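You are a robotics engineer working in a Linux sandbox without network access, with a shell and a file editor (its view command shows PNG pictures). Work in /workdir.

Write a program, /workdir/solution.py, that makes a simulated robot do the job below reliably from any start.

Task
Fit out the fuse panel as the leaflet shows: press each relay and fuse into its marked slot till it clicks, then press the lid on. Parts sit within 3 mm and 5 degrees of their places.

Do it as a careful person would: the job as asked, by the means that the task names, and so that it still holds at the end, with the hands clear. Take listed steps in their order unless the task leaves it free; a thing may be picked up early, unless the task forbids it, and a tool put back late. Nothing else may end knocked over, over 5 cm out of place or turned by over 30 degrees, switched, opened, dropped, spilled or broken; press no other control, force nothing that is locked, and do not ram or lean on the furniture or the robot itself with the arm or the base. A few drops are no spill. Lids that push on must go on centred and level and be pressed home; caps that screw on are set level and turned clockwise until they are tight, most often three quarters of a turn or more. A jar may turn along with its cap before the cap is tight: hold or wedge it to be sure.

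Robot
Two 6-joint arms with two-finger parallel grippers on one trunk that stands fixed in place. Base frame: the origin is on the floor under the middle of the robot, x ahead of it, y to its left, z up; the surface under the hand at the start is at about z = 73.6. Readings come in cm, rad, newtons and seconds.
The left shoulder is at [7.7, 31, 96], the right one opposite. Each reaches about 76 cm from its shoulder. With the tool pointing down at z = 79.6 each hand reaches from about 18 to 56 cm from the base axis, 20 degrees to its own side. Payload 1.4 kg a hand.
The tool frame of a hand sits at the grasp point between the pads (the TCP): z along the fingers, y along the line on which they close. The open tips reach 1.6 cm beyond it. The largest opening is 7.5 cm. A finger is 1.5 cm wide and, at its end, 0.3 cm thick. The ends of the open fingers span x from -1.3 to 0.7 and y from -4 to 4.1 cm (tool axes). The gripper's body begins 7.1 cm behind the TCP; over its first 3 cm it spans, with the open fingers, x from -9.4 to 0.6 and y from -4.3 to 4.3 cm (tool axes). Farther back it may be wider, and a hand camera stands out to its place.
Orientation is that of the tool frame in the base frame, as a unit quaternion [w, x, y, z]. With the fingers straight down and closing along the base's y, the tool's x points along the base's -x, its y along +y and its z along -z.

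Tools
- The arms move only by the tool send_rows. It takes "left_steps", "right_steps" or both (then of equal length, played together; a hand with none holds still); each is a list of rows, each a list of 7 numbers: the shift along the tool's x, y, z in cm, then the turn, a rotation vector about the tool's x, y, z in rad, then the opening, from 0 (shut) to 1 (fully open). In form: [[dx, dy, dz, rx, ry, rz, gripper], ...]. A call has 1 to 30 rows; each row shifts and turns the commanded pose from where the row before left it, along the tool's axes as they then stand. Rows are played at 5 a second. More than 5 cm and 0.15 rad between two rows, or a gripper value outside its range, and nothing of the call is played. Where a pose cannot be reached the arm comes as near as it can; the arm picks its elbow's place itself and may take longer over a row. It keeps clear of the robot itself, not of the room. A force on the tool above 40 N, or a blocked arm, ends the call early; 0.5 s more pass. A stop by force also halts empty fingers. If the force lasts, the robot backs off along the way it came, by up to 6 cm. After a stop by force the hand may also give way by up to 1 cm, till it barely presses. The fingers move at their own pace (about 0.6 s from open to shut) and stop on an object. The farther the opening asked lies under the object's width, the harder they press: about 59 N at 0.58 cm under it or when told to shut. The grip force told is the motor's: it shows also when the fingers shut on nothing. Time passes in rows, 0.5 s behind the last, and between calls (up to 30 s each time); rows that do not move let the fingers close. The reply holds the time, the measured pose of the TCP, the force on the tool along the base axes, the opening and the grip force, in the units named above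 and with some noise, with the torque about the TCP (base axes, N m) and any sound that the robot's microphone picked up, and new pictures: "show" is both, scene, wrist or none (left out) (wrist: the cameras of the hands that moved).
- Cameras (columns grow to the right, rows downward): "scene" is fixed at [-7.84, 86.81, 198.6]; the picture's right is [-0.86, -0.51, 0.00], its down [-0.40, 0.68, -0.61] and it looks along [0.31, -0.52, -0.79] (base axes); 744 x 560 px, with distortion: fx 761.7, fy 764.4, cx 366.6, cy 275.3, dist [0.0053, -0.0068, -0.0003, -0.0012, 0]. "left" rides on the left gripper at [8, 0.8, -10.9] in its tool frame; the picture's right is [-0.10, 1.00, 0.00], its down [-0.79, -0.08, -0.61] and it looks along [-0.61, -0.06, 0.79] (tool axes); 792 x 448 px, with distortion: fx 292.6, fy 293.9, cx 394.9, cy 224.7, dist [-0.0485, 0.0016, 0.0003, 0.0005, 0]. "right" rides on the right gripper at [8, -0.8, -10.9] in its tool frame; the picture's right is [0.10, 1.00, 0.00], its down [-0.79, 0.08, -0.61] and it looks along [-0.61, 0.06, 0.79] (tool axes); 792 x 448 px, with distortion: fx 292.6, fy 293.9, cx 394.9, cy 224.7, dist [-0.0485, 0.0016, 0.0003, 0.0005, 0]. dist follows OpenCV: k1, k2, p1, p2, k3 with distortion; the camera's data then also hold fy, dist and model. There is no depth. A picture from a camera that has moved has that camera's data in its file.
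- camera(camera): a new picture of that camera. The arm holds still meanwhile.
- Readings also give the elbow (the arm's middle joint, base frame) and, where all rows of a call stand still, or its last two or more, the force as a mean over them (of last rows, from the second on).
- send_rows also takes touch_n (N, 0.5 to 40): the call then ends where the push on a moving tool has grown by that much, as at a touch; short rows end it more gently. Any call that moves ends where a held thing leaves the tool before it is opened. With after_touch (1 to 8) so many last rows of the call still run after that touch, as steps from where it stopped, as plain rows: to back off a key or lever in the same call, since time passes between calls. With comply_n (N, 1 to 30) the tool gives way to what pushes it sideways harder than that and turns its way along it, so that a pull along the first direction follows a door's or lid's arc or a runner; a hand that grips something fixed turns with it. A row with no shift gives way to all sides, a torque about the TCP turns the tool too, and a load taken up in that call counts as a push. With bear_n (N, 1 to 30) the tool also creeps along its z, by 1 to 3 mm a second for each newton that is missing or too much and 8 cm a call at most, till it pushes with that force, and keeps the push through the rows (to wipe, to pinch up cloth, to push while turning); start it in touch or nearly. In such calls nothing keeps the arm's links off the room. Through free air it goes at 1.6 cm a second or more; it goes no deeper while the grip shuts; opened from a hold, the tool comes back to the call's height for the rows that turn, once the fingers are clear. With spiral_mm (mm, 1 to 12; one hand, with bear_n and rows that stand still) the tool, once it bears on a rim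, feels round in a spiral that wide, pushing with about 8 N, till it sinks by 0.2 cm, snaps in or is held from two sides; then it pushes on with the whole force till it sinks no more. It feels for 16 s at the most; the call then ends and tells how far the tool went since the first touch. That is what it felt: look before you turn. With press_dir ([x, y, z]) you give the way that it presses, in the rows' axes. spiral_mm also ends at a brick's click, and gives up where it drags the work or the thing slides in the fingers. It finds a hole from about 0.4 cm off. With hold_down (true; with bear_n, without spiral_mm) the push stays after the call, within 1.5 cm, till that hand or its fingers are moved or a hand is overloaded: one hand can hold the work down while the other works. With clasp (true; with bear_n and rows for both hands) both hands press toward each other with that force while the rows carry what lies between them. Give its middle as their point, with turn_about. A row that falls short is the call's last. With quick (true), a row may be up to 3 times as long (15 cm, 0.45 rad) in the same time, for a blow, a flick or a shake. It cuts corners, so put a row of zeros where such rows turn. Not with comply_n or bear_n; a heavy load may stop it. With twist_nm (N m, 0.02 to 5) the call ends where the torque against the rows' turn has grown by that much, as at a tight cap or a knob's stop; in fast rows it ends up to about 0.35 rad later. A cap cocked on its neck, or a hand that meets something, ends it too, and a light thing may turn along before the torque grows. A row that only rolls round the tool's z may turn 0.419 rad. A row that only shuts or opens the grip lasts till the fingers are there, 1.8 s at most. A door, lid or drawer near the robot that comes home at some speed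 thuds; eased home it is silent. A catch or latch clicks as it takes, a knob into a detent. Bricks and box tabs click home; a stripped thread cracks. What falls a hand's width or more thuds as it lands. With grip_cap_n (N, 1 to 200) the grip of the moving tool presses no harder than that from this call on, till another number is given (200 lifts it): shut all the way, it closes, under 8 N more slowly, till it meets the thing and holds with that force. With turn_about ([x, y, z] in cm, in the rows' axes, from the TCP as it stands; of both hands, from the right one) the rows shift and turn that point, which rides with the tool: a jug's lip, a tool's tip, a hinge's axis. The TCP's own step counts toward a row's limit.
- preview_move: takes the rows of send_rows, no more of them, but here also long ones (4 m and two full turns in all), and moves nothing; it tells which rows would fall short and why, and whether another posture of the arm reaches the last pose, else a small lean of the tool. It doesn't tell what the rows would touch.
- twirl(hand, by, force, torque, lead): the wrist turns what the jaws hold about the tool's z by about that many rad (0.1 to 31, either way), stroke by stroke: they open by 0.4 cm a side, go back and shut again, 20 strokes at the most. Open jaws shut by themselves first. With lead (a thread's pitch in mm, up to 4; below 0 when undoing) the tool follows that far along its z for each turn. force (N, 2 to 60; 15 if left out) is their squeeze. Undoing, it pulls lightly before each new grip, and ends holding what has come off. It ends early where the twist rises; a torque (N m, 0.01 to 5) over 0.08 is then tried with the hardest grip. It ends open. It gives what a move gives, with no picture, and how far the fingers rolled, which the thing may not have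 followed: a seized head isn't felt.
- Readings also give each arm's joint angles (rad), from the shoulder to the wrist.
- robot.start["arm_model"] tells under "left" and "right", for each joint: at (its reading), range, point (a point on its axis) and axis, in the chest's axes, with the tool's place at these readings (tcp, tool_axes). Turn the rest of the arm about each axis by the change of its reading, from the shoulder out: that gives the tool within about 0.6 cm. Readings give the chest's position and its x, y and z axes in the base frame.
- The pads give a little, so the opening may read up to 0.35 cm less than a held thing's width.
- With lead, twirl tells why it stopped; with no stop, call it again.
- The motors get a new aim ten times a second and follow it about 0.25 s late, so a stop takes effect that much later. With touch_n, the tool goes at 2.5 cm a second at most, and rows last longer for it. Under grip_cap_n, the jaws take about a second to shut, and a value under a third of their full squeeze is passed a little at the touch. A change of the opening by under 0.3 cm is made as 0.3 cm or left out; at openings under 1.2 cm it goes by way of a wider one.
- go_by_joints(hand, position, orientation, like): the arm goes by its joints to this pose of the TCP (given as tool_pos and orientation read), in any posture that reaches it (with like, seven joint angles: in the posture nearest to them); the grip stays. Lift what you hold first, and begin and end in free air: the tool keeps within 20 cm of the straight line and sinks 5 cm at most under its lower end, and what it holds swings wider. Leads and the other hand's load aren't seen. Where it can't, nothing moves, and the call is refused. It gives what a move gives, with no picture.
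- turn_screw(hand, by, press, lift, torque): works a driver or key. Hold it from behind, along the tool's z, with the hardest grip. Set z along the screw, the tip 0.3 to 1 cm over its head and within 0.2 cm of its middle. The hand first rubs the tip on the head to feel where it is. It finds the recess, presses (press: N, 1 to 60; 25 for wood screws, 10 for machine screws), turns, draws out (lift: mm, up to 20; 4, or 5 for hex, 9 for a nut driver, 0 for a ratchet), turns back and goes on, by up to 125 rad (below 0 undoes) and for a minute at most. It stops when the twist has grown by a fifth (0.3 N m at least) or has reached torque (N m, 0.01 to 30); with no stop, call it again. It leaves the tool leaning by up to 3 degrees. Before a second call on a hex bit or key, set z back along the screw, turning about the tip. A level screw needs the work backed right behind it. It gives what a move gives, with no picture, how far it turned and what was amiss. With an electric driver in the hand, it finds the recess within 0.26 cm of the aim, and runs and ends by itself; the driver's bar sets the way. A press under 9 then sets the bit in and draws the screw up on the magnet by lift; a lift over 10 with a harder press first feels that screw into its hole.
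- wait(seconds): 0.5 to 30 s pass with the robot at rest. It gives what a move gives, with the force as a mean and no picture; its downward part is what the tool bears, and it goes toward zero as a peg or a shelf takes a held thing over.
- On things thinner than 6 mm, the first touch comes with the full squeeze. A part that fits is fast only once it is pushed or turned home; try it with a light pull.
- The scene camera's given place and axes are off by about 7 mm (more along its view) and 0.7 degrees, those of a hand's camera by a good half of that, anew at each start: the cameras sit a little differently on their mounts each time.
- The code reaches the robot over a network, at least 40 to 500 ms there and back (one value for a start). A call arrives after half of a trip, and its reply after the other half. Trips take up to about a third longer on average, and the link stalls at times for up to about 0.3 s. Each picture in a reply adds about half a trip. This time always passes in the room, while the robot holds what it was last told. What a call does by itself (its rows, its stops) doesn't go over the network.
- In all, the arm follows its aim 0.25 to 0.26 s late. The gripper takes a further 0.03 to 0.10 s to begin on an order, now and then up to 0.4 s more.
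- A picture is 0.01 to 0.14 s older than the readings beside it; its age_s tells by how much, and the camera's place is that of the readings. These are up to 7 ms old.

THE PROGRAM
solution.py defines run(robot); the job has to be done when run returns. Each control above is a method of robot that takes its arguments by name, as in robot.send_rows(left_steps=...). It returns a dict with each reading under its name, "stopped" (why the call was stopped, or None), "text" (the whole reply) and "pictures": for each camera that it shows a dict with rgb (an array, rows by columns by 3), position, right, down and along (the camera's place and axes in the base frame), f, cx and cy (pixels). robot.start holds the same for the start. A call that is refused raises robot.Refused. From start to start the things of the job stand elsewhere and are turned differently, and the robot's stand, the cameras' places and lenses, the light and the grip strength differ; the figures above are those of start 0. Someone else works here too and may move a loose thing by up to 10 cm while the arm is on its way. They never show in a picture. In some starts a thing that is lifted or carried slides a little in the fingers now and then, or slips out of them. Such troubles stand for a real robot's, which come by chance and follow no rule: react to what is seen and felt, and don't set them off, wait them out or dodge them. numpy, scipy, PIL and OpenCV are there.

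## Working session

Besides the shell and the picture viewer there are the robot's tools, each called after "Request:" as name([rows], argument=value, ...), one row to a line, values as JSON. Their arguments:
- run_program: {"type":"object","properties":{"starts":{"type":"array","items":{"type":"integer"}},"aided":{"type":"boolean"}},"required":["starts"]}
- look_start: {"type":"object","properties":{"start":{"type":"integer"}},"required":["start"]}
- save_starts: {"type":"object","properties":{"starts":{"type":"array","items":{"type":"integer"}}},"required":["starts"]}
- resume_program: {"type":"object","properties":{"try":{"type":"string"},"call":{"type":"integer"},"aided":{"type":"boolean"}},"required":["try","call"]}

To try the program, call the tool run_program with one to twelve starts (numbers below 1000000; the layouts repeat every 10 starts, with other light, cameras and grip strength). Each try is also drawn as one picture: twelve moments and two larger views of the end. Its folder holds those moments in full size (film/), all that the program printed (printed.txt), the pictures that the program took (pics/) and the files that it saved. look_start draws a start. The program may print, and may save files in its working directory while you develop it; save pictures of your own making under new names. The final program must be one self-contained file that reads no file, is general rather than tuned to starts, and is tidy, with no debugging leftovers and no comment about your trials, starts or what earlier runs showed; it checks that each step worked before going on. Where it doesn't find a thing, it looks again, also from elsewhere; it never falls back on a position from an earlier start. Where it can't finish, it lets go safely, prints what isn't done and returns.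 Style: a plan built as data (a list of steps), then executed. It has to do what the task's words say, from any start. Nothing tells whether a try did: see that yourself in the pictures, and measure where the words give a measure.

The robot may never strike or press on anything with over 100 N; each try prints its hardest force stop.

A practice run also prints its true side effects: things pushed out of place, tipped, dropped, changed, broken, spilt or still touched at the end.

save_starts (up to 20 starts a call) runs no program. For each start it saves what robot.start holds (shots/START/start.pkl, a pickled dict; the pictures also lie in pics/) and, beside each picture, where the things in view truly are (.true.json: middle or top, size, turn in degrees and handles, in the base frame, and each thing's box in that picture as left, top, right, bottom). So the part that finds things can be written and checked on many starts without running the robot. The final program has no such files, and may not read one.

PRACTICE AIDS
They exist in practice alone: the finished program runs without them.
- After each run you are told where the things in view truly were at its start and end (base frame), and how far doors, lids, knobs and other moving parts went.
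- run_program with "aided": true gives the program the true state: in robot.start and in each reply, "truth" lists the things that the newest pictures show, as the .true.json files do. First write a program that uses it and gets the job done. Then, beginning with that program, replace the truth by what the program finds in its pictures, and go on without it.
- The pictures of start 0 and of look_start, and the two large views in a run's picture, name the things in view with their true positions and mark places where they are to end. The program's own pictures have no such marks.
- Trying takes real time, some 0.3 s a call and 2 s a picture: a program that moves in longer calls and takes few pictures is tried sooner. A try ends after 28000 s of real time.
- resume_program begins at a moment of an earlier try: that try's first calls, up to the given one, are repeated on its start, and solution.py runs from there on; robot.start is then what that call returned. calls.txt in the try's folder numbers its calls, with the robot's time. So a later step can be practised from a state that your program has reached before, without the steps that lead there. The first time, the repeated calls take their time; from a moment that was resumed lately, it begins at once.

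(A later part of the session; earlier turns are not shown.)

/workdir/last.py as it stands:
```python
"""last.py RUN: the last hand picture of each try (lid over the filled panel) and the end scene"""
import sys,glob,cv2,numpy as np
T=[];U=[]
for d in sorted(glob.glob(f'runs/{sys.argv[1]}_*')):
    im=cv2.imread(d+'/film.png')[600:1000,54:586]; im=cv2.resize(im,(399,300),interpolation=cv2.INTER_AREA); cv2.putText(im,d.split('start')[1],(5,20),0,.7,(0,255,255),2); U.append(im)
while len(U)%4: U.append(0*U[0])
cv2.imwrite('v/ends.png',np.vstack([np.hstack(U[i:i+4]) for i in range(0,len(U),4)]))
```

Request:
run_program(starts=[130,131,132,133,134,135,136,137,138,139])

```text
start 130: the program ran to its end; ended at 1372 s after 544 calls; force stops 0; side effects: none; picture: runs/045_start130/film.png
truly, at the start (base frame, cm): relay middle [37.2, -12.6, 75.6], turned 27.0 degrees; relay middle [54.8, -14.0, 75.6], turned 147.0 degrees; relay middle [32.6, 5.9, 75.6], turned 5.0 degrees; relay middle [34.0, -34.1, 75.6], turned 79.0 degrees; relay middle [25.9, -12.4, 75.6], turned 34.0 degrees; maxi fuse middle [33.1, 38.6, 74.7], turned -39.0 degrees; maxi fuse middle [62.8, 4.3, 74.7], turned 76.0 degrees; maxi fuse middle [35.8, 46.2, 74.7], turned 20.0 degrees; maxi fuse middle [55.1, 33.9, 74.7], turned 12.0 degrees; maxi fuse middle [30.8, 32.9, 74.7], turned 89.0 degrees; maxi fuse middle [62.3, 28.4, 74.7], turned 125.0 degrees; maxi fuse middle [64.8, 20.3, 74.7], turned -127.0 degrees; maxi fuse middle [33.1, 16.4, 74.7], turned 99.0 degrees; maxi fuse middle [56.4, 48.1, 74.7], turned 10.0 degrees; maxi fuse middle [37.9, 53.0, 74.7], turned 59.0 degrees; fuse panel lid middle [71.6, -31.2, 77.7], turned 52.0 degrees
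truly, at the end (base frame, cm): maxi fuse middle [47.2, -1.5, 78.8], turned 96.0 degrees; fuse panel lid middle [50.7, 7.8, 80.6], turned 96.0 degrees; fuse stand middle [46.2, 37.5, 75.1], turned -84.0 degrees; relay stand middle [46.3, -22.8, 75.1], turned -84.0 degrees

start 131: the program ran to its end; ended at 1251 s after 518 calls; force stops 0; side effects: none; picture: runs/045_start131/film.png
truly, at the start (base frame, cm): relay middle [36.7, -10.5, 75.9], turned 162.0 degrees; relay middle [52.5, -37.5, 75.9], turned 154.0 degrees; relay middle [35.4, -55.7, 75.9], turned -148.0 degrees; relay middle [37.9, -20.0, 75.9], turned -86.0 degrees; relay middle [46.5, -31.7, 75.9], turned -119.0 degrees; maxi fuse middle [38.1, 23.2, 74.9], turned -86.0 degrees; maxi fuse middle [69.7, -9.1, 74.9], turned -2.0 degrees; maxi fuse middle [57.5, 37.3, 74.9], turned 58.0 degrees; maxi fuse middle [74.0, 11.0, 74.9], turned 102.0 degrees; maxi fuse middle [67.1, 9.5, 74.9], turned 14.0 degrees; maxi fuse middle [40.1, 5.1, 74.9], turned -69.0 degrees; maxi fuse middle [52.9, 30.4, 74.9], turned -81.0 degrees; maxi fuse middle [30.1, 4.2, 74.9], turned -88.0 degrees; maxi fuse middle [41.3, -5.2, 74.9], turned 157.0 degrees; maxi fuse middle [40.0, 16.4, 74.9], turned 170.0 degrees; fuse panel lid middle [58.3, -56.3, 78.0], turned 87.0 degrees
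truly, at the end (base frame, cm): relay middle [58.1, -3.6, 79.3], turned -100.0 degrees; relay middle [57.3, -7.9, 79.3], turned -100.0 degrees; relay middle [56.5, -12.2, 79.3], turned -100.0 degrees; relay middle [55.7, -16.6, 79.3], turned -100.0 degrees; relay middle [54.9, -20.9, 79.3], turned -100.0 degrees; maxi fuse middle [53.7, -2.8, 79.0], turned 80.0 degrees; maxi fuse middle [52.9, -7.1, 79.1], turned 80.0 degrees; maxi fuse middle [47.0, -15.0, 79.0], turned 80.0 degrees; maxi fuse middle [51.4, -15.8, 79.0], turned 80.0 degrees; maxi fuse middle [50.6, -20.1, 79.0], turned 80.0 degrees; maxi fuse middle [46.3, -19.3, 79.0], turned 80.0 degrees; maxi fuse middle [47.8, -10.7, 79.0], turned 80.0 degrees; maxi fuse middle [48.6, -6.3, 79.0], turned 80.0 degrees; maxi fuse middle [52.1, -11.5, 79.0], turned 80.0 degrees; maxi fuse middle [49.4, -2.0, 79.0], turned 80.0 degrees; fuse panel lid middle [52.2, -11.4, 80.8], turned 80.0 degrees

start 132: the program ran to its end; ended at 1554 s after 606 calls; force stops 0; side effects: none; picture: runs/045_start132/film.png
truly, at the start (base frame, cm): relay middle [30.8, -45.1, 76.1], turned -12.0 degrees; relay middle [49.2, -37.9, 76.4], turned -88.0 degrees; relay middle [32.1, -54.7, 76.1], turned -85.0 degrees; relay middle [36.4, -21.9, 76.1], turned 49.0 degrees; relay middle [33.1, -28.8, 76.1], turned -63.0 degrees; maxi fuse middle [68.0, -29.5, 75.1], turned -4.0 degrees; maxi fuse middle [55.5, -6.1, 75.1], turned 167.0 degrees; maxi fuse middle [71.5, 6.8, 75.1], turned -97.0 degrees; maxi fuse middle [61.9, 2.0, 75.1], turned 154.0 degrees; maxi fuse middle [38.5, -13.9, 75.1], turned 102.0 degrees; maxi fuse middle [27.5, -15.2, 75.1], turned 3.0 degrees; maxi fuse middle [64.2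, -11.4, 75.1], turned -16.0 degrees; maxi fuse middle [41.8, -6.0, 75.1], turned 96.0 degrees; maxi fuse middle [61.8, -3.4, 75.1], turned 175.0 degrees; maxi fuse middle [27.7, 18.6, 75.1], turned -27.0 degrees; fuse panel lid middle [64.8, -55.3, 78.2], turned 96.0 degrees
truly, at the end (base frame, cm): maxi fuse middle [47.4, -14.4, 79.2], turned 92.0 degrees; maxi fuse middle [47.9, -31.9, 79.2], turned 92.0 degrees; fuse panel lid middle [52.0, -23.0, 81.0], turned 92.0 degrees; relay stand middle [45.5, -53.2, 75.6], turned -88.0 degrees
Setback: the 30 A is not where it was.

start 133: the program ran to its end; ended at 1541 s after 640 calls; force stops 0; side effects: none; picture: runs/045_start133/film.png
truly, at the start (base frame, cm): relay middle [65.0, -30.7, 75.8], turned -143.0 degrees; relay middle [25.8, -37.4, 75.8], turned -157.0 degrees; relay middle [24.9, -44.9, 75.8], turned -144.0 degrees; relay middle [32.2, -16.4, 75.8], turned -27.0 degrees; relay middle [54.4, -33.4, 75.9], turned -131.0 degrees; maxi fuse middle [40.6, 0.2, 74.8], turned 100.0 degrees; maxi fuse middle [65.0, 32.4, 74.8], turned 94.0 degrees; maxi fuse middle [40.6, 31.9, 74.8], turned -22.0 degrees; maxi fuse middle [73.7, 9.8, 74.8], turned -88.0 degrees; maxi fuse middle [61.5, 24.2, 74.8], turned 82.0 degrees; maxi fuse middle [31.3, 9.6, 74.8], turned -12.0 degrees; maxi fuse middle [66.6, 6.5, 74.8], turned -10.0 degrees; maxi fuse middle [47.3, 2.4, 74.8], turned -142.0 degrees; maxi fuse middle [69.0, -18.5, 74.8], turned 99.0 degrees; maxi fuse middle [69.4, -3.2, 74.8], turned -64.0 degrees; fuse panel lid middle [58.9, -49.6, 77.9], turned -96.0 degrees
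truly, at the end (base frame, cm): relay middle [57.9, -13.2, 79.2], turned -100.0 degrees; relay middle [57.1, -17.5, 79.2], turned -100.0 degrees; relay middle [56.4, -21.9, 79.2], turned -100.0 degrees; relay middle [55.6, -26.2, 79.2], turned -100.0 degrees; maxi fuse middle [53.6, -12.4, 78.9], turned 80.0 degrees; maxi fuse middle [47.7, -20.3, 78.9], turned 80.0 degrees; maxi fuse middle [52.0, -21.1, 78.9], turned 80.0 degrees; maxi fuse middle [51.3, -25.4, 79.0], turned 80.0 degrees; maxi fuse middle [47.0, -24.7, 79.0], turned 80.0 degrees; maxi fuse middle [48.5, -16.0, 78.9], turned 80.0 degrees; maxi fuse middle [49.2, -11.7, 78.9], turned 80.0 degrees; maxi fuse middle [52.8, -16.8, 78.9], turned 80.0 degrees; maxi fuse middle [50.0, -7.3, 78.9], turned 80.0 degrees; fuse panel lid middle [52.8, -16.7, 80.7], turned -100.0 degrees; relay stand middle [40.3, -45.0, 75.3], turned -100.0 degrees
Setback: the 50 A is not where it was.
Setback: the 30 A is not where it was.
Setback: the FAN has slid in the fingers.
Setback: the FAN is not where it was.

start 134: the program ran to its end; ended at 1422 s after 604 calls; force stops 0; side effects: none; picture: runs/045_start134/film.png
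truly, at the start (base frame, cm): relay middle [57.6, -30.5, 75.4], turned -150.0 degrees; relay middle [55.9, -0.7, 75.4], turned 91.0 degrees; relay middle [46.5, 1.1, 75.6], turned -61.0 degrees; relay middle [35.6, -18.6, 75.4], turned 53.0 degrees; relay middle [31.7, 6.9, 75.4], turned -123.0 degrees; maxi fuse middle [50.5, 40.5, 74.4], turned -128.0 degrees; maxi fuse middle [38.3, 2.1, 74.4], turned -168.0 degrees; maxi fuse middle [31.0, 13.6, 74.4], turned -11.0 degrees; maxi fuse middle [20.6, 34.9, 74.4], turned -115.0 degrees; maxi fuse middle [60.7, 22.2, 74.4], turned 4.0 degrees; maxi fuse middle [26.2, 25.5, 74.4], turned -37.0 degrees; maxi fuse middle [61.2, 50.3, 74.4], turned -52.0 degrees; maxi fuse middle [56.8, 57.1, 74.4], turned -103.0 degrees; maxi fuse middle [32.6, 28.8, 74.4], turned 113.0 degrees; maxi fuse middle [33.2, 20.7, 74.4], turned -159.0 degrees; fuse panel lid middle [73.1, -17.0, 77.5], turned -50.0 degrees
truly, at the end (base frame, cm): relay middle [50.0, 22.3, 78.8], turned 105.0 degrees; relay middle [48.9, 26.6, 78.8], turned 105.0 degrees; relay middle [51.1, 18.1, 78.8], turned 105.0 degrees; relay middle [52.2, 13.8, 78.8], turned -75.0 degrees; relay middle [53.3, 9.6, 78.8], turned -75.0 degrees; maxi fuse middle [44.6, 25.4, 78.5], turned 105.0 degrees; maxi fuse middle [45.7, 21.2, 78.5], turned 105.0 degrees; maxi fuse middle [46.8, 16.9, 78.6], turned 105.0 degrees; maxi fuse middle [48.0, 12.7, 78.5], turned 105.0 degrees; maxi fuse middle [49.1, 8.4, 78.5], turned 105.0 degrees; maxi fuse middle [44.8, 7.3, 78.5], turned 105.0 degrees; maxi fuse middle [41.5, 20.1, 78.5], turned 105.0 degrees; maxi fuse middle [42.6, 15.8, 78.5], turned 105.0 degrees; maxi fuse middle [43.7, 11.6, 78.5], turned 105.0 degrees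; maxi fuse middle [40.3, 24.3, 78.5], turned 105.0 degrees; fuse panel lid middle [46.8, 16.9, 80.3], turned -76.0 degrees
Setback: the FAN has slid in the fingers.
Setback: the FAN is not where it was.

start 135: the program ran to its end; ended at 1429 s after 577 calls; force stops 0; side effects: none; picture: runs/045_start135/film.png
truly, at the start (base frame, cm): relay middle [48.6, -55.3, 75.0], turned -41.0 degrees; relay middle [35.5, -5.1, 75.0], turned 137.0 degrees; relay middle [26.5, -17.8, 75.0], turned -51.0 degrees; relay middle [62.3, -16.7, 75.0], turned 171.0 degrees; relay middle [42.5, -18.6, 75.3], turned -91.0 degrees; maxi fuse middle [37.9, 1.1, 74.1], turned -68.0 degrees; maxi fuse middle [34.9, -16.3, 74.1], turned 126.0 degrees; maxi fuse middle [36.9, 9.2, 74.1], turned -174.0 degrees; maxi fuse middle [61.6, 12.7, 74.1], turned 17.0 degrees; maxi fuse middle [57.0, 18.6, 74.1], turned 71.0 degrees; maxi fuse middle [31.6, 21.7, 74.1], turned 51.0 degrees; maxi fuse middle [50.7, 12.1, 74.1], turned 61.0 degrees; maxi fuse middle [61.1, 4.8, 74.1], turned -5.0 degrees; maxi fuse middle [68.4, 27.7, 74.1], turned -104.0 degrees; maxi fuse middle [58.3, 28.0, 74.1], turned -44.0 degrees; fuse panel lid middle [53.8, -32.8, 77.1], turned -89.0 degrees
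truly, at the end (base frame, cm): relay middle [54.5, -4.0, 78.4], turned -91.0 degrees; relay middle [54.3, -12.8, 78.4], turned -91.0 degrees; relay middle [54.4, -8.4, 78.5], turned -91.0 degrees; maxi fuse middle [50.1, -3.8, 78.2], turned 89.0 degrees; maxi fuse middle [50.0, -8.3, 78.2], turned 89.0 degrees; maxi fuse middle [49.9, -12.7, 78.2], turned 89.0 degrees; maxi fuse middle [45.7, -3.8, 78.2], turned 89.0 degrees; maxi fuse middle [45.6, -8.1, 78.2], turned 89.0 degrees; maxi fuse middle [45.5, -12.6, 78.2], turned 89.0 degrees; fuse panel lid middle [50.1, -3.9, 80.0], turned -91.0 degrees; relay stand middle [42.0, -33.7, 74.5], turned -91.0 degrees
Setback: the 30 A is not where it was.
Setback: the 30 A is not where it was.
Setback: the 30 A is not where it was.

start 136: the program ran to its end; ended at 1267 s after 538 calls; force stops 0; side effects: none; picture: runs/045_start136/film.png
truly, at the start (base frame, cm): relay middle [28.8, -45.6, 74.6], turned -131.0 degrees; relay middle [28.6, -55.7, 74.6], turned 110.0 degrees; relay middle [33.6, -34.0, 74.6], turned 7.0 degrees; relay middle [28.0, -63.8, 74.6], turned 160.0 degrees; relay middle [39.4, -66.1, 74.6], turned -1.0 degrees; maxi fuse middle [36.2, -11.8, 73.6], turned -8.0 degrees; maxi fuse middle [36.9, -3.6, 73.6], turned 18.0 degrees; maxi fuse middle [56.8, 29.6, 73.6], turned -10.0 degrees; maxi fuse middle [66.7, -12.7, 73.6], turned 34.0 degrees; maxi fuse middle [71.3, 1.7, 73.6], turned 132.0 degrees; maxi fuse middle [60.7, -2.3, 73.6], turned 91.0 degrees; maxi fuse middle [59.5, -28.4, 73.6], turned 101.0 degrees; maxi fuse middle [62.5, 3.9, 73.6], turned 96.0 degrees; maxi fuse middle [45.6, 23.8, 73.6], turned -117.0 degrees; maxi fuse middle [47.0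, -2.1, 73.6], turned 79.0 degrees; fuse panel lid middle [61.5, -50.8, 76.7], turned -5.0 degrees
truly, at the end (base frame, cm): relay middle [56.1, -12.3, 78.0], turned -97.0 degrees; relay middle [55.5, -16.7, 78.0], turned -97.0 degrees; relay middle [54.9, -21.0, 78.0], turned -98.0 degrees; maxi fuse middle [51.7, -11.8, 77.7], turned 83.0 degrees; maxi fuse middle [45.6, -24.3, 77.7], turned 83.0 degrees; maxi fuse middle [51.1, -16.1, 77.7], turned 83.0 degrees; maxi fuse middle [45.0, -28.7, 77.7], turned 83.0 degrees; maxi fuse middle [47.3, -11.1, 77.7], turned 83.0 degrees; fuse panel lid middle [50.6, -20.5, 79.5], turned 83.0 degrees; relay stand middle [39.2, -49.3, 74.1], turned -97.0 degrees

start 137: the program ran to its end; ended at 1302 s after 529 calls; force stops 0; side effects: none; picture: runs/045_start137/film.png
truly, at the start (base frame, cm): relay middle [38.4, -7.6, 75.1], turned 97.0 degrees; relay middle [33.5, -30.3, 75.1], turned 173.0 degrees; relay middle [31.8, -21.8, 75.1], turned 0.0 degrees; relay middle [47.0, -42.8, 75.1], turned -142.0 degrees; relay middle [38.3, 6.6, 75.1], turned -126.0 degrees; maxi fuse middle [37.8, 19.4, 74.1], turned 148.0 degrees; maxi fuse middle [37.8, 48.9, 74.1], turned -29.0 degrees; maxi fuse middle [58.9, 43.8, 74.1], turned 107.0 degrees; maxi fuse middle [25.5, 20.9, 74.1], turned 20.0 degrees; maxi fuse middle [39.0, 0.5, 74.1], turned 26.0 degrees; maxi fuse middle [54.3, 24.0, 74.1], turned 74.0 degrees; maxi fuse middle [35.5, 29.8, 74.1], turned 117.0 degrees; maxi fuse middle [54.1, 50.0, 74.1], turned 157.0 degrees; maxi fuse middle [62.7, 14.4, 74.1], turned 62.0 degrees; maxi fuse middle [26.8, 15.3, 74.1], turned 58.0 degrees; fuse panel lid middle [63.6, -29.2,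 77.2], turned -67.0 degrees
truly, at the end (base frame, cm): maxi fuse middle [48.4, -5.3, 78.2], turned 99.0 degrees; fuse panel lid middle [51.4, 4.1, 80.0], turned -81.0 degrees; fuse stand middle [45.2, 33.5, 74.6], turned -81.0 degrees
Setback: the FAN is not where it was.

start 138: the program ran to its end; ended at 2425 s after 882 calls; force stops 0; side effects: none; picture: runs/045_start138/film.png
truly, at the start (base frame, cm): relay middle [63.0, -7.9, 76.4], turned -46.0 degrees; relay middle [46.8, 7.6, 76.4], turned -97.0 degrees; relay middle [68.5, -40.9, 76.4], turned -10.0 degrees; relay middle [55.0, -4.8, 76.4], turned -18.0 degrees; relay middle [49.8, -18.7, 76.4], turned -71.0 degrees; maxi fuse middle [86.9, 33.8, 75.4], turned 17.0 degrees; maxi fuse middle [48.2, -4.7, 75.4], turned 95.0 degrees; maxi fuse middle [82.8, 40.7, 75.4], turned 43.0 degrees; maxi fuse middle [76.3, 26.6, 75.4], turned -124.0 degrees; maxi fuse middle [56.4, 30.8, 75.4], turned -104.0 degrees; maxi fuse middle [81.1, 17.3, 75.4], turned -125.0 degrees; maxi fuse middle [65.3, 23.4, 75.6], turned 44.0 degrees; maxi fuse middle [56.3, 16.4, 75.4], turned -18.0 degrees; maxi fuse middle [87.0, 25.2, 75.4], turned 180.0 degrees; maxi fuse middle [43.7, 28.9, 75.4], turned -21.0 degrees; fuse panel lid middle [73.6, -20.6, 78.5], turned 87.0 degrees
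truly, at the end (base frame, cm): fuse panel lid middle [67.4, 8.3, 81.3], turned 88.0 degrees
Setback: the 30 A is not where it was.
Setback: the 30 A is not where it was.
Setback: the lid has slid in the fingers.
Setback: the 50 A is not where it was.
Setback: the 60 A is not where it was.
Setback: the FAN has slid in the fingers.

start 139: the program ran to its end; ended at 1453 s after 543 calls; force stops 0; side effects: none; picture: runs/045_start139/film.png
truly, at the start (base frame, cm): relay middle [31.6, -24.8, 75.4], turned 26.0 degrees; relay middle [64.6, 3.5, 75.4], turned 136.0 degrees; relay middle [56.8, -25.8, 75.4], turned 13.0 degrees; relay middle [63.5, 12.2, 75.4], turned -8.0 degrees; relay middle [37.0, -5.9, 75.4], turned 15.0 degrees; maxi fuse middle [28.5, 11.9, 74.5], turned 128.0 degrees; maxi fuse middle [59.7, 19.2, 74.5], turned -169.0 degrees; maxi fuse middle [56.9, 37.5, 74.5], turned -80.0 degrees; maxi fuse middle [30.7, 18.5, 74.5], turned 99.0 degrees; maxi fuse middle [33.8, 4.4, 74.5], turned -55.0 degrees; maxi fuse middle [30.9, 26.2, 74.5], turned 153.0 degrees; maxi fuse middle [29.8, 40.0, 74.5], turned 160.0 degrees; maxi fuse middle [49.7, 46.9, 74.5], turned 19.0 degrees; maxi fuse middle [60.8, 26.7, 74.5], turned 68.0 degrees; maxi fuse middle [35.8, 13.4, 74.5], turned 39.0 degrees; fuse panel lid middle [74.8, -26.0, 77.5], turned -142.0 degrees
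truly, at the end (base frame, cm): maxi fuse middle [46.7, -1.4, 78.6], turned 101.0 degrees; fuse panel lid middle [49.3, 8.1, 80.4], turned -79.0 degrees; fuse stand middle [42.0, 37.3, 74.9], turned -79.0 degrees
```

```bash
cd /workdir; cat runs/045_*/printed.txt | sed -E 's/the (.. A|FAN|PUMP|MAIN|lid)/X/' | sort | uniq -c; python3 last.py 045; python3 -c "
import cv2; im=cv2.imread('/workdir/v/ends.png'); cv2.imwrite('/workdir/v/ends_s.png',cv2.resize(im,None,fx=.8,fy=.8,interpolation=cv2.INTER_AREA))"
```

```text
      4 Setback: X has slid in the fingers.
     13 Setback: X is not where it was.
```

View /workdir/v/ends_s.png

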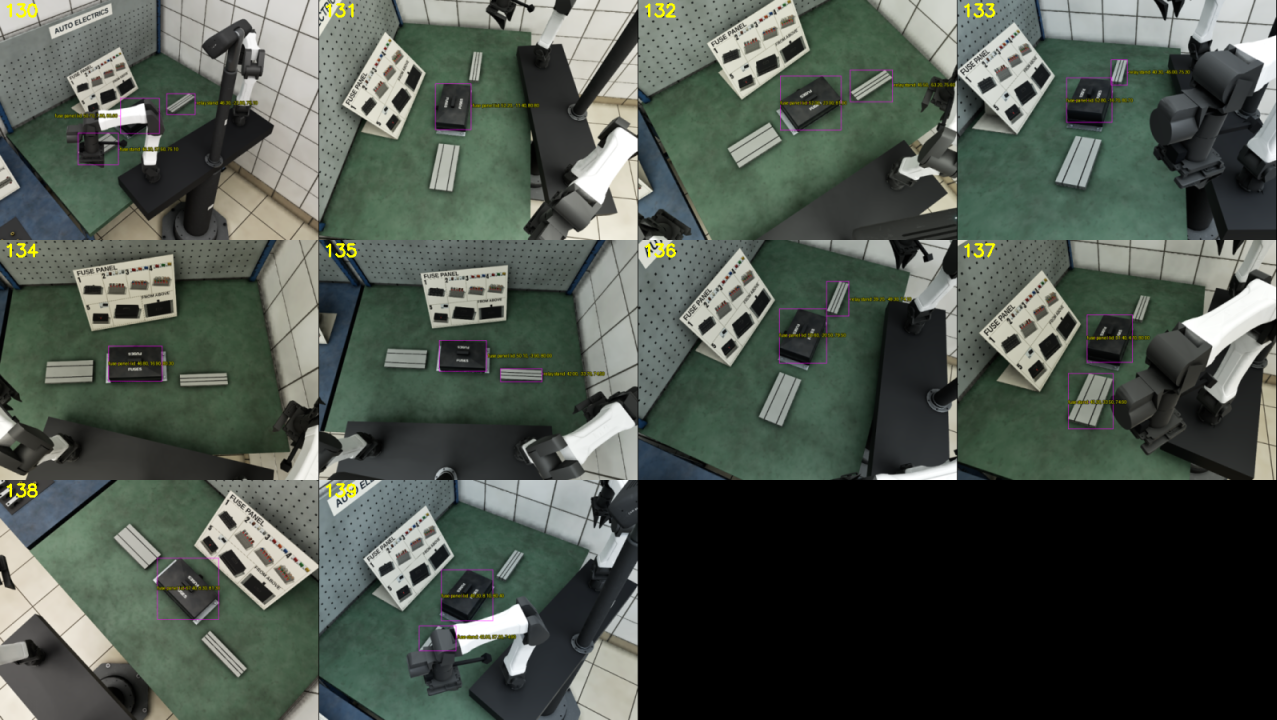

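Request:
run_program(starts=[731950,48271,902362,15733,664084,280915,577146,819537,393628,126409])

```text
start 731950: the program ran to its end; ended at 1252 s after 546 calls; force stops 0; side effects: none; picture: runs/046_start731950/film.png
truly, at the start (base frame, cm): relay middle [37.2, -12.6, 74.7], turned 27.0 degrees; relay middle [54.8, -14.0, 74.7], turned 147.0 degrees; relay middle [32.6, 5.9, 74.7], turned 5.0 degrees; relay middle [34.0, -34.1, 74.7], turned 79.0 degrees; relay middle [25.9, -12.4, 74.7], turned 34.0 degrees; maxi fuse middle [33.1, 38.6, 73.8], turned -39.0 degrees; maxi fuse middle [62.8, 4.3, 73.8], turned 76.0 degrees; maxi fuse middle [35.8, 46.2, 73.8], turned 20.0 degrees; maxi fuse middle [55.1, 33.9, 73.8], turned 12.0 degrees; maxi fuse middle [30.8, 32.9, 73.8], turned 89.0 degrees; maxi fuse middle [62.3, 28.4, 73.8], turned 125.0 degrees; maxi fuse middle [64.8, 20.3, 73.8], turned -127.0 degrees; maxi fuse middle [33.1, 16.4, 73.8], turned 99.0 degrees; maxi fuse middle [56.4, 48.1, 73.8], turned 10.0 degrees; maxi fuse middle [37.9, 53.0, 73.8], turned 59.0 degrees; fuse panel lid middle [71.6, -31.2, 76.8], turned 52.0 degrees
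truly, at the end (base frame, cm): maxi fuse middle [47.2, -1.5, 77.9], turned 96.0 degrees; fuse panel lid middle [50.7, 7.8, 79.7], turned 96.0 degrees; fuse stand middle [46.2, 37.5, 74.2], turned -84.0 degrees; relay stand middle [46.3, -22.8, 74.2], turned -84.0 degrees
Setback: the FAN has slid in the fingers.
Setback: the MAIN has slid in the fingers.
Setback: the right arm stopped: stopped in row 7 (right hand): the held thing left the tool; the commanded pose is now the measured one.

start 48271: the program ran to its end; ended at 1402 s after 536 calls; force stops 0; side effects: none; picture: runs/046_start48271/film.png
truly, at the start (base frame, cm): relay middle [36.7, -10.5, 75.3], turned 162.0 degrees; relay middle [52.5, -37.5, 75.3], turned 154.0 degrees; relay middle [35.4, -55.7, 75.3], turned -148.0 degrees; relay middle [37.9, -20.0, 75.3], turned -86.0 degrees; relay middle [46.5, -31.7, 75.3], turned -119.0 degrees; maxi fuse middle [38.1, 23.2, 74.4], turned -86.0 degrees; maxi fuse middle [69.7, -9.1, 74.4], turned -2.0 degrees; maxi fuse middle [57.5, 37.3, 74.4], turned 58.0 degrees; maxi fuse middle [74.0, 11.0, 74.4], turned 102.0 degrees; maxi fuse middle [67.1, 9.5, 74.4], turned 14.0 degrees; maxi fuse middle [40.1, 5.1, 74.4], turned -69.0 degrees; maxi fuse middle [52.9, 30.4, 74.4], turned -81.0 degrees; maxi fuse middle [30.1, 4.2, 74.4], turned -88.0 degrees; maxi fuse middle [41.3, -5.2, 74.4], turned 157.0 degrees; maxi fuse middle [40.0, 16.4, 74.4], turned 170.0 degrees; fuse panel lid middle [58.3, -56.3, 77.4], turned 87.0 degrees
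truly, at the end (base frame, cm): relay middle [58.0, -3.6, 78.7], turned -100.0 degrees; relay middle [57.3, -7.9, 78.7], turned -100.0 degrees; relay middle [56.5, -12.2, 78.8], turned -100.0 degrees; relay middle [55.7, -16.6, 78.7], turned -100.0 degrees; relay middle [54.9, -20.9, 78.7], turned -100.0 degrees; maxi fuse middle [53.7, -2.7, 78.4], turned 80.0 degrees; maxi fuse middle [52.9, -7.1, 78.4], turned 80.0 degrees; maxi fuse middle [47.0, -15.0, 78.5], turned 80.0 degrees; maxi fuse middle [51.4, -15.8, 78.4], turned 80.0 degrees; maxi fuse middle [50.6, -20.1, 78.4], turned 80.0 degrees; maxi fuse middle [46.3, -19.3, 78.4], turned 80.0 degrees; maxi fuse middle [47.8, -10.7, 78.4], turned 80.0 degrees; maxi fuse middle [48.6, -6.3, 78.4], turned 80.0 degrees; maxi fuse middle [52.1, -11.5, 78.4], turned 80.0 degrees; maxi fuse middle [49.4, -2.0, 78.5], turned 80.0 degrees; fuse panel lid middle [52.2, -11.4, 80.2], turned 80.0 degrees
Setback: the FAN has slid in the fingers.

start 902362: the program ran to its end; ended at 1518 s after 559 calls; force stops 0; side effects: none; picture: runs/046_start902362/film.png
truly, at the start (base frame, cm): relay middle [30.0, -20.1, 75.8], turned -12.0 degrees; relay middle [48.4, -12.9, 76.1], turned -88.0 degrees; relay middle [31.3, -29.7, 75.8], turned -85.0 degrees; relay middle [35.7, 3.1, 75.8], turned 49.0 degrees; relay middle [32.3, -3.8, 75.8], turned -63.0 degrees; maxi fuse middle [67.2, -4.5, 74.9], turned -4.0 degrees; maxi fuse middle [54.7, 18.9, 74.9], turned 167.0 degrees; maxi fuse middle [70.7, 31.7, 74.9], turned -97.0 degrees; maxi fuse middle [61.2, 27.0, 74.9], turned 154.0 degrees; maxi fuse middle [37.7, 11.1, 74.9], turned 102.0 degrees; maxi fuse middle [26.7, 9.8, 74.9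], turned 3.0 degrees; maxi fuse middle [63.4, 13.6, 74.9], turned -16.0 degrees; maxi fuse middle [41.0, 19.0, 74.9], turned 96.0 degrees; maxi fuse middle [61.0, 21.6, 74.9], turned 175.0 degrees; maxi fuse middle [27.0, 43.6, 74.9], turned -27.0 degrees; fuse panel lid middle [64.0, -30.3, 77.9], turned 96.0 degrees
truly, at the end (base frame, cm): relay middle [55.4, 10.9, 79.2], turned 92.0 degrees; relay middle [55.5, 6.5, 79.2], turned 92.0 degrees; relay middle [55.6, 2.1, 79.2], turned -88.0 degrees; relay middle [55.8, -2.3, 79.2], turned -88.0 degrees; relay middle [55.9, -6.7, 79.2], turned 92.0 degrees; maxi fuse middle [51.5, -6.9, 79.0], turned 92.0 degrees; maxi fuse middle [51.1, 6.4, 78.9], turned 92.0 degrees; maxi fuse middle [47.0, -2.6, 78.9], turned 92.0 degrees; maxi fuse middle [51.4, -2.4, 78.9], turned 92.0 degrees; maxi fuse middle [51.0, 10.8, 78.9], turned 92.0 degrees; maxi fuse middle [46.6, 10.7, 79.0], turned 92.0 degrees; maxi fuse middle [46.8, 1.9, 79.0], turned 92.0 degrees; maxi fuse middle [46.7, 6.2, 78.9], turned 92.0 degrees; maxi fuse middle [51.2, 2.0, 78.9], turned 92.0 degrees; maxi fuse middle [47.1, -6.9, 79.0], turned 92.0 degrees; fuse panel lid middle [51.2, 2.0, 80.7], turned 92.0 degrees
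Setback: the 40 A is not where it was.

start 15733: the program ran to its end; ended at 1288 s after 548 calls; force stops 0; side effects: none; picture: runs/046_start15733/film.png
truly, at the start (base frame, cm): relay middle [60.9, -24.9, 74.7], turned -143.0 degrees; relay middle [21.8, -31.7, 74.7], turned -157.0 degrees; relay middle [20.8, -39.2, 74.7], turned -144.0 degrees; relay middle [28.1, -10.7, 74.7], turned -27.0 degrees; relay middle [50.3, -27.6, 74.8], turned -131.0 degrees; maxi fuse middle [36.5, 6.0, 73.7], turned 100.0 degrees; maxi fuse middle [61.0, 38.2, 73.7], turned 94.0 degrees; maxi fuse middle [36.6, 37.7, 73.7], turned -22.0 degrees; maxi fuse middle [69.6, 15.6, 73.7], turned -88.0 degrees; maxi fuse middle [57.4, 29.9, 73.7], turned 82.0 degrees; maxi fuse middle [27.2, 15.3, 73.7], turned -12.0 degrees; maxi fuse middle [62.5, 12.3, 73.7], turned -10.0 degrees; maxi fuse middle [43.2, 8.2, 73.7], turned -142.0 degrees; maxi fuse middle [64.9, -12.7, 73.7], turned 99.0 degrees; maxi fuse middle [65.3, 2.6, 73.7], turned -64.0 degrees; fuse panel lid middle [54.8, -43.8, 76.8], turned -96.0 degrees
truly, at the end (base frame, cm): relay middle [53.8, -7.4, 78.1], turned -100.0 degrees; relay middle [54.6, -3.1, 78.0], turned -100.0 degrees; relay middle [53.1, -11.7, 78.2], turned -100.0 degrees; relay middle [52.3, -16.0, 78.1], turned -100.0 degrees; relay middle [51.6, -20.4, 78.1], turned -100.0 degrees; maxi fuse middle [50.3, -2.3, 77.8], turned 80.0 degrees; maxi fuse middle [49.5, -6.6, 77.8], turned 80.0 degrees; maxi fuse middle [43.7, -14.5, 77.8], turned 80.0 degrees; maxi fuse middle [48.0, -15.3, 77.8], turned 80.0 degrees; maxi fuse middle [47.2, -19.6, 77.8], turned 80.0 degrees; maxi fuse middle [45.9, -1.5,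 77.8], turned 80.0 degrees; maxi fuse middle [44.4, -10.2, 77.8], turned 80.0 degrees; maxi fuse middle [45.2, -5.8, 77.8], turned 80.0 degrees; maxi fuse middle [48.7, -11.0, 77.8], turned 80.0 degrees; maxi fuse middle [42.9, -18.9, 77.8], turned 80.0 degrees; fuse panel lid middle [48.8, -10.9, 79.6], turned -100.0 degrees

start 664084: the program ran to its end; ended at 1558 s after 603 calls; force stops 0; side effects: none; picture: runs/046_start664084/film.png
truly, at the start (base frame, cm): relay middle [61.2, -24.4, 75.5], turned -150.0 degrees; relay middle [59.5, 5.4, 75.5], turned 91.0 degrees; relay middle [50.1, 7.2, 75.7], turned -61.0 degrees; relay middle [39.1, -12.5, 75.5], turned 53.0 degrees; relay middle [35.3, 13.0, 75.5], turned -123.0 degrees; maxi fuse middle [54.0, 46.6, 74.5], turned -128.0 degrees; maxi fuse middle [41.9, 8.2, 74.5], turned -168.0 degrees; maxi fuse middle [34.6, 19.7, 74.5], turned -11.0 degrees; maxi fuse middle [24.1, 41.0, 74.5], turned -115.0 degrees; maxi fuse middle [64.3, 28.3, 74.5], turned 4.0 degrees; maxi fuse middle [29.7, 31.6, 74.5], turned -37.0 degrees; maxi fuse middle [64.8, 56.4, 74.5], turned -52.0 degrees; maxi fuse middle [60.3, 63.2, 74.5], turned -103.0 degrees; maxi fuse middle [36.1, 34.9, 74.5], turned 113.0 degrees; maxi fuse middle [36.7, 26.8, 74.5], turned -159.0 degrees; fuse panel lid middle [76.7, -10.9, 77.6], turned -50.0 degrees
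truly, at the end (base frame, cm): maxi fuse middle [48.4, 13.4, 78.6], turned 105.0 degrees; maxi fuse middle [47.3, 17.7, 78.6], turned 105.0 degrees; fuse panel lid middle [50.4, 23.0, 80.4], turned 105.0 degrees; fuse stand middle [41.3, 51.6, 75.0], turned -75.0 degrees

start 280915: the program ran to its end; ended at 1719 s after 720 calls; force stops 0; side effects: none; picture: runs/046_start280915/film.png
truly, at the start (base frame, cm): relay middle [53.9, -40.4, 75.6], turned -41.0 degrees; relay middle [40.8, 9.8, 75.6], turned 137.0 degrees; relay middle [31.8, -2.9, 75.6], turned -51.0 degrees; relay middle [67.6, -1.8, 75.6], turned 171.0 degrees; relay middle [47.8, -3.7, 75.9], turned -91.0 degrees; maxi fuse middle [43.2, 16.0, 74.7], turned -68.0 degrees; maxi fuse middle [40.2, -1.4, 74.7], turned 126.0 degrees; maxi fuse middle [42.2, 24.1, 74.7], turned -174.0 degrees; maxi fuse middle [66.9, 27.6, 74.7], turned 17.0 degrees; maxi fuse middle [62.3, 33.4, 74.7], turned 71.0 degrees; maxi fuse middle [37.0, 36.6, 74.7], turned 51.0 degrees; maxi fuse middle [56.0, 27.0, 74.7], turned 61.0 degrees; maxi fuse middle [66.4, 19.7, 74.7], turned -5.0 degrees; maxi fuse middle [73.7, 42.6, 74.7], turned -104.0 degrees; maxi fuse middle [63.7, 42.9, 74.7], turned -44.0 degrees; fuse panel lid middle [59.1, -17.9, 77.7], turned -89.0 degrees
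truly, at the end (base frame, cm): relay middle [60.0, 19.8, 79.1], turned -91.0 degrees; relay middle [59.9, 15.4, 79.0], turned -91.0 degrees; relay middle [59.8, 10.9, 79.2], turned 89.0 degrees; relay middle [59.6, 2.2, 79.0], turned 89.0 degrees; relay middle [59.7, 6.6, 79.0], turned -91.0 degrees; maxi fuse middle [55.6, 19.9, 78.8], turned 89.0 degrees; maxi fuse middle [55.5, 15.4, 78.8], turned 89.0 degrees; maxi fuse middle [55.4, 11.1, 78.8], turned 89.0 degrees; maxi fuse middle [55.3, 6.7, 78.8], turned 89.0 degrees; maxi fuse middle [55.2, 2.2, 78.8], turned 89.0 degrees; maxi fuse middle [51.2, 19.9, 78.9], turned 89.0 degrees; maxi fuse middle [51.1, 15.6, 78.8], turned 89.0 degrees; maxi fuse middle [51.0, 11.2, 78.8], turned 89.0 degrees; maxi fuse middle [50.9, 6.8, 78.8], turned 89.0 degrees; maxi fuse middle [50.8, 2.4, 78.8], turned 89.0 degrees; fuse panel lid middle [55.4, 11.0, 80.6], turned -91.0 degrees
Setback: the PUMP is not where it was.
Setback: the PUMP is not where it was.
Setback: the PUMP has slid in the fingers.
Setback: the PUMP does not go in.
Setback: the PUMP does not go in.
Setback: the PUMP has slid in the fingers.

start 577146: the program ran to its end; ended at 1302 s after 553 calls; force stops 0; side effects: none; picture: runs/046_start577146/film.png
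truly, at the start (base frame, cm): relay middle [28.8, -45.6, 76.1], turned -131.0 degrees; relay middle [28.6, -55.7, 76.1], turned 110.0 degrees; relay middle [33.6, -34.0, 76.1], turned 7.0 degrees; relay middle [28.0, -63.8, 76.1], turned 160.0 degrees; relay middle [39.4, -66.1, 76.1], turned -1.0 degrees; maxi fuse middle [36.2, -11.8, 75.2], turned -8.0 degrees; maxi fuse middle [36.9, -3.6, 75.2], turned 18.0 degrees; maxi fuse middle [56.8, 29.6, 75.2], turned -10.0 degrees; maxi fuse middle [66.7, -12.7, 75.2], turned 34.0 degrees; maxi fuse middle [71.3, 1.7, 75.2], turned 132.0 degrees; maxi fuse middle [60.7, -2.3, 75.2], turned 91.0 degrees; maxi fuse middle [59.5, -28.3, 75.2], turned 101.0 degrees; maxi fuse middle [62.5, 3.9, 75.2], turned 96.0 degrees; maxi fuse middle [45.5, 23.9, 75.2], turned -117.0 degrees; maxi fuse middle [47.0, -2.1, 75.2], turned 79.0 degrees; fuse panel lid middle [61.5, -50.8, 78.2], turned -5.0 degrees
truly, at the end (base frame, cm): relay middle [56.0, -12.3, 79.5], turned -97.0 degrees; relay middle [55.5, -16.7, 79.5], turned -97.0 degrees; relay middle [53.8, -29.7, 79.5], turned -97.0 degrees; relay middle [54.4, -25.4, 79.5], turned -97.0 degrees; maxi fuse middle [49.4, -29.2, 79.2], turned 83.0 degrees; maxi fuse middle [50.0, -24.8, 79.3], turned 83.0 degrees; maxi fuse middle [45.6, -24.3, 79.3], turned 83.0 degrees; maxi fuse middle [51.7, -11.8, 79.3], turned 83.0 degrees; maxi fuse middle [45.1, -28.6, 79.4], turned 83.0 degrees; maxi fuse middle [46.2, -19.9, 79.3], turned 83.0 degrees; maxi fuse middle [47.3, -11.1, 79.2], turned 83.0 degrees; fuse panel lid middle [50.6, -20.5, 81.1], turned 82.0 degrees; relay stand middle [39.3, -49.2, 75.6], turned -97.0 degrees
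Setback: the 60 A is not where it was.
Setback: the FAN is not where it was.
Setback: the FAN has slid in the fingers.

start 819537: the program ran to its end; ended at 1626 s after 597 calls; force stops 0; side effects: none; picture: runs/046_start819537/film.png
truly, at the start (base frame, cm): relay middle [54.0, -10.2, 76.2], turned 97.0 degrees; relay middle [49.1, -32.9, 76.2], turned 173.0 degrees; relay middle [47.4, -24.4, 76.2], turned 0.0 degrees; relay middle [62.6, -45.4, 76.2], turned -142.0 degrees; relay middle [53.9, 4.0, 76.2], turned -126.0 degrees; maxi fuse middle [53.4, 16.8, 75.2], turned 148.0 degrees; maxi fuse middle [53.3, 46.3, 75.2], turned -29.0 degrees; maxi fuse middle [74.5, 41.3, 75.2], turned 107.0 degrees; maxi fuse middle [41.1, 18.3, 75.2], turned 20.0 degrees; maxi fuse middle [54.6, -2.1, 75.2], turned 26.0 degrees; maxi fuse middle [69.9, 21.4, 75.2], turned 74.0 degrees; maxi fuse middle [51.0, 27.2, 75.2], turned 117.0 degrees; maxi fuse middle [69.6, 47.4, 75.2], turned 157.0 degrees; maxi fuse middle [78.3, 11.8, 75.2], turned 62.0 degrees; maxi fuse middle [42.4, 12.7, 75.2], turned 58.0 degrees; fuse panel lid middle [79.2, -31.8, 78.3], turned -67.0 degrees
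truly, at the end (base frame, cm): relay middle [69.9, 10.9, 79.6], turned -81.0 degrees; relay middle [70.6, 6.6, 79.6], turned 99.0 degrees; relay middle [71.3, 2.3, 79.6], turned 99.0 degrees; relay middle [72.7, -6.5, 79.6], turned 99.0 degrees; relay middle [72.0, -2.1, 79.6], turned 99.0 degrees; maxi fuse middle [68.3, -7.2, 79.3], turned 99.0 degrees; maxi fuse middle [67.6, -2.8, 79.3], turned 99.0 degrees; maxi fuse middle [66.9, 1.5, 79.3], turned 99.0 degrees; maxi fuse middle [66.3, 5.9, 79.3], turned 99.0 degrees; maxi fuse middle [65.6, 10.2, 79.3], turned 99.0 degrees; maxi fuse middle [61.2, 9.5, 79.3], turned 99.0 degrees; maxi fuse middle [61.9, 5.2, 79.3], turned 99.0 degrees; maxi fuse middle [62.6, 0.8, 79.3], turned 99.0 degrees; maxi fuse middle [78.3, 11.8, 75.2], turned 62.0 degrees; maxi fuse middle [64.0, -7.9, 79.3], turned 99.0 degrees; fuse panel lid middle [79.2, -31.8, 78.3], turned -67.0 degrees
Setback: the PUMP is not where it was.
Not done: fit 50 A into slot 4 of row 3 (it is out of sight or reach).
Not done: press the lid on (an earlier step is not done).

start 393628: the program ran to its end; ended at 1446 s after 600 calls; force stops 0; side effects: none; picture: runs/046_start393628/film.png
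truly, at the start (base frame, cm): relay middle [47.5, -22.3, 75.7], turned -46.0 degrees; relay middle [31.2, -6.8, 75.7], turned -97.0 degrees; relay middle [52.9, -55.3, 75.7], turned -10.0 degrees; relay middle [39.4, -19.3, 75.7], turned -18.0 degrees; relay middle [34.2, -33.1, 75.7], turned -71.0 degrees; maxi fuse middle [71.3, 19.3, 74.7], turned 17.0 degrees; maxi fuse middle [32.7, -19.2, 74.7], turned 95.0 degrees; maxi fuse middle [67.3, 26.3, 74.7], turned 43.0 degrees; maxi fuse middle [60.8, 12.2, 74.7], turned -124.0 degrees; maxi fuse middle [40.9, 16.4, 74.7], turned -104.0 degrees; maxi fuse middle [65.6, 2.8, 74.7], turned -125.0 degrees; maxi fuse middle [49.8, 9.0, 74.9], turned 44.0 degrees; maxi fuse middle [40.8, 2.0, 74.7], turned -18.0 degrees; maxi fuse middle [71.4, 10.8, 74.7], turned 180.0 degrees; maxi fuse middle [28.1, 14.5, 74.7], turned -21.0 degrees; fuse panel lid middle [58.1, -35.0, 77.8], turned 87.0 degrees
truly, at the end (base frame, cm): relay middle [56.5, -1.9, 79.1], turned -92.0 degrees; relay middle [56.6, 2.6, 79.1], turned 88.0 degrees; relay middle [56.3, -6.3, 79.0], turned 88.0 degrees; relay middle [56.1, -10.6, 79.0], turned 88.0 degrees; relay middle [56.0, -15.1, 79.1], turned 88.0 degrees; maxi fuse middle [51.6, -14.9, 78.8], turned 88.0 degrees; maxi fuse middle [52.1, -1.7, 78.9], turned 88.0 degrees; maxi fuse middle [47.3, -10.4, 78.8], turned 88.0 degrees; maxi fuse middle [51.7, -10.5, 78.8], turned 88.0 degrees; maxi fuse middle [52.2, 2.7, 78.8], turned 88.0 degrees; maxi fuse middle [47.8, 2.9, 78.8], turned 88.0 degrees; maxi fuse middle [47.7, -1.6, 78.8], turned 88.0 degrees; maxi fuse middle [47.5, -5.9, 78.8], turned 88.0 degrees; maxi fuse middle [51.9, -6.1, 78.9], turned 88.0 degrees; maxi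 fuse middle [47.2, -14.7, 78.8], turned 88.0 degrees; fuse panel lid middle [51.9, -6.1, 80.6], turned 88.0 degrees
Setback: the 30 A is not where it was.
Setback: the 50 A is not where it was.
Setback: the 50 A is not where it was.
Setback: the MAIN has slid in the fingers.
Setback: the PUMP has slid in the fingers.

start 126409: the program ran to its end; ended at 1820 s after 689 calls; force stops 0; side effects: none; picture: runs/046_start126409/film.png
truly, at the start (base frame, cm): relay middle [31.6, -24.8, 75.3], turned 26.0 degrees; relay middle [64.6, 3.5, 75.3], turned 136.0 degrees; relay middle [56.8, -25.8, 75.3], turned 13.0 degrees; relay middle [63.5, 12.2, 75.3], turned -8.0 degrees; relay middle [37.0, -5.9, 75.3], turned 15.0 degrees; maxi fuse middle [28.5, 11.9, 74.4], turned 128.0 degrees; maxi fuse middle [59.7, 19.2, 74.4], turned -169.0 degrees; maxi fuse middle [56.9, 37.5, 74.4], turned -80.0 degrees; maxi fuse middle [30.7, 18.5, 74.4], turned 99.0 degrees; maxi fuse middle [33.8, 4.4, 74.4], turned -55.0 degrees; maxi fuse middle [30.9, 26.2, 74.4], turned 153.0 degrees; maxi fuse middle [29.8, 40.0, 74.4], turned 160.0 degrees; maxi fuse middle [49.7, 46.9, 74.4], turned 19.0 degrees; maxi fuse middle [60.8, 26.7, 74.4], turned 68.0 degrees; maxi fuse middle [35.8, 13.4, 74.4], turned 39.0 degrees; fuse panel lid middle [74.8, -26.0, 77.4], turned -142.0 degrees
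truly, at the end (base frame, cm): maxi fuse middle [46.7, -1.4, 78.5], turned 101.0 degrees; fuse panel lid middle [49.3, 8.1, 80.3], turned -79.0 degrees; fuse stand middle [42.0, 37.3, 74.8], turned -79.0 degrees
Setback: the FAN does not click.
Setback: the FAN does not click.
Setback: the FAN has slid in the fingers.
Setback: the FAN has slid in the fingers.
Setback: the PUMP has slid in the fingers.
Setback: the PUMP has slid in the fingers.
```

```bash
cd /workdir && md5sum solution.py old/final_b.py; cat runs/046_*/printed.txt | sed -E 's/the (.. A|FAN|PUMP|MAIN|lid)/X/' | cut -c1-90 | sort | uniq -c; ls runs | tail -3
```

```text
83123fad85ffd46d14dfe101a730920f  solution.py
83123fad85ffd46d14dfe101a730920f  old/final_b.py
      1 Not done: fit 50 A into slot 4 of row 3 (it is out of sight or reach).
      1 Not done: press X on (an earlier step is not done).
      2 Setback: X does not click.
      2 Setback: X does not go in.
     12 Setback: X has slid in the fingers.
      9 Setback: X is not where it was.
      1 Setback: the right arm stopped: stopped in row 7 (right hand): the held thing left the too
046_start731950
046_start819537
046_start902362
```

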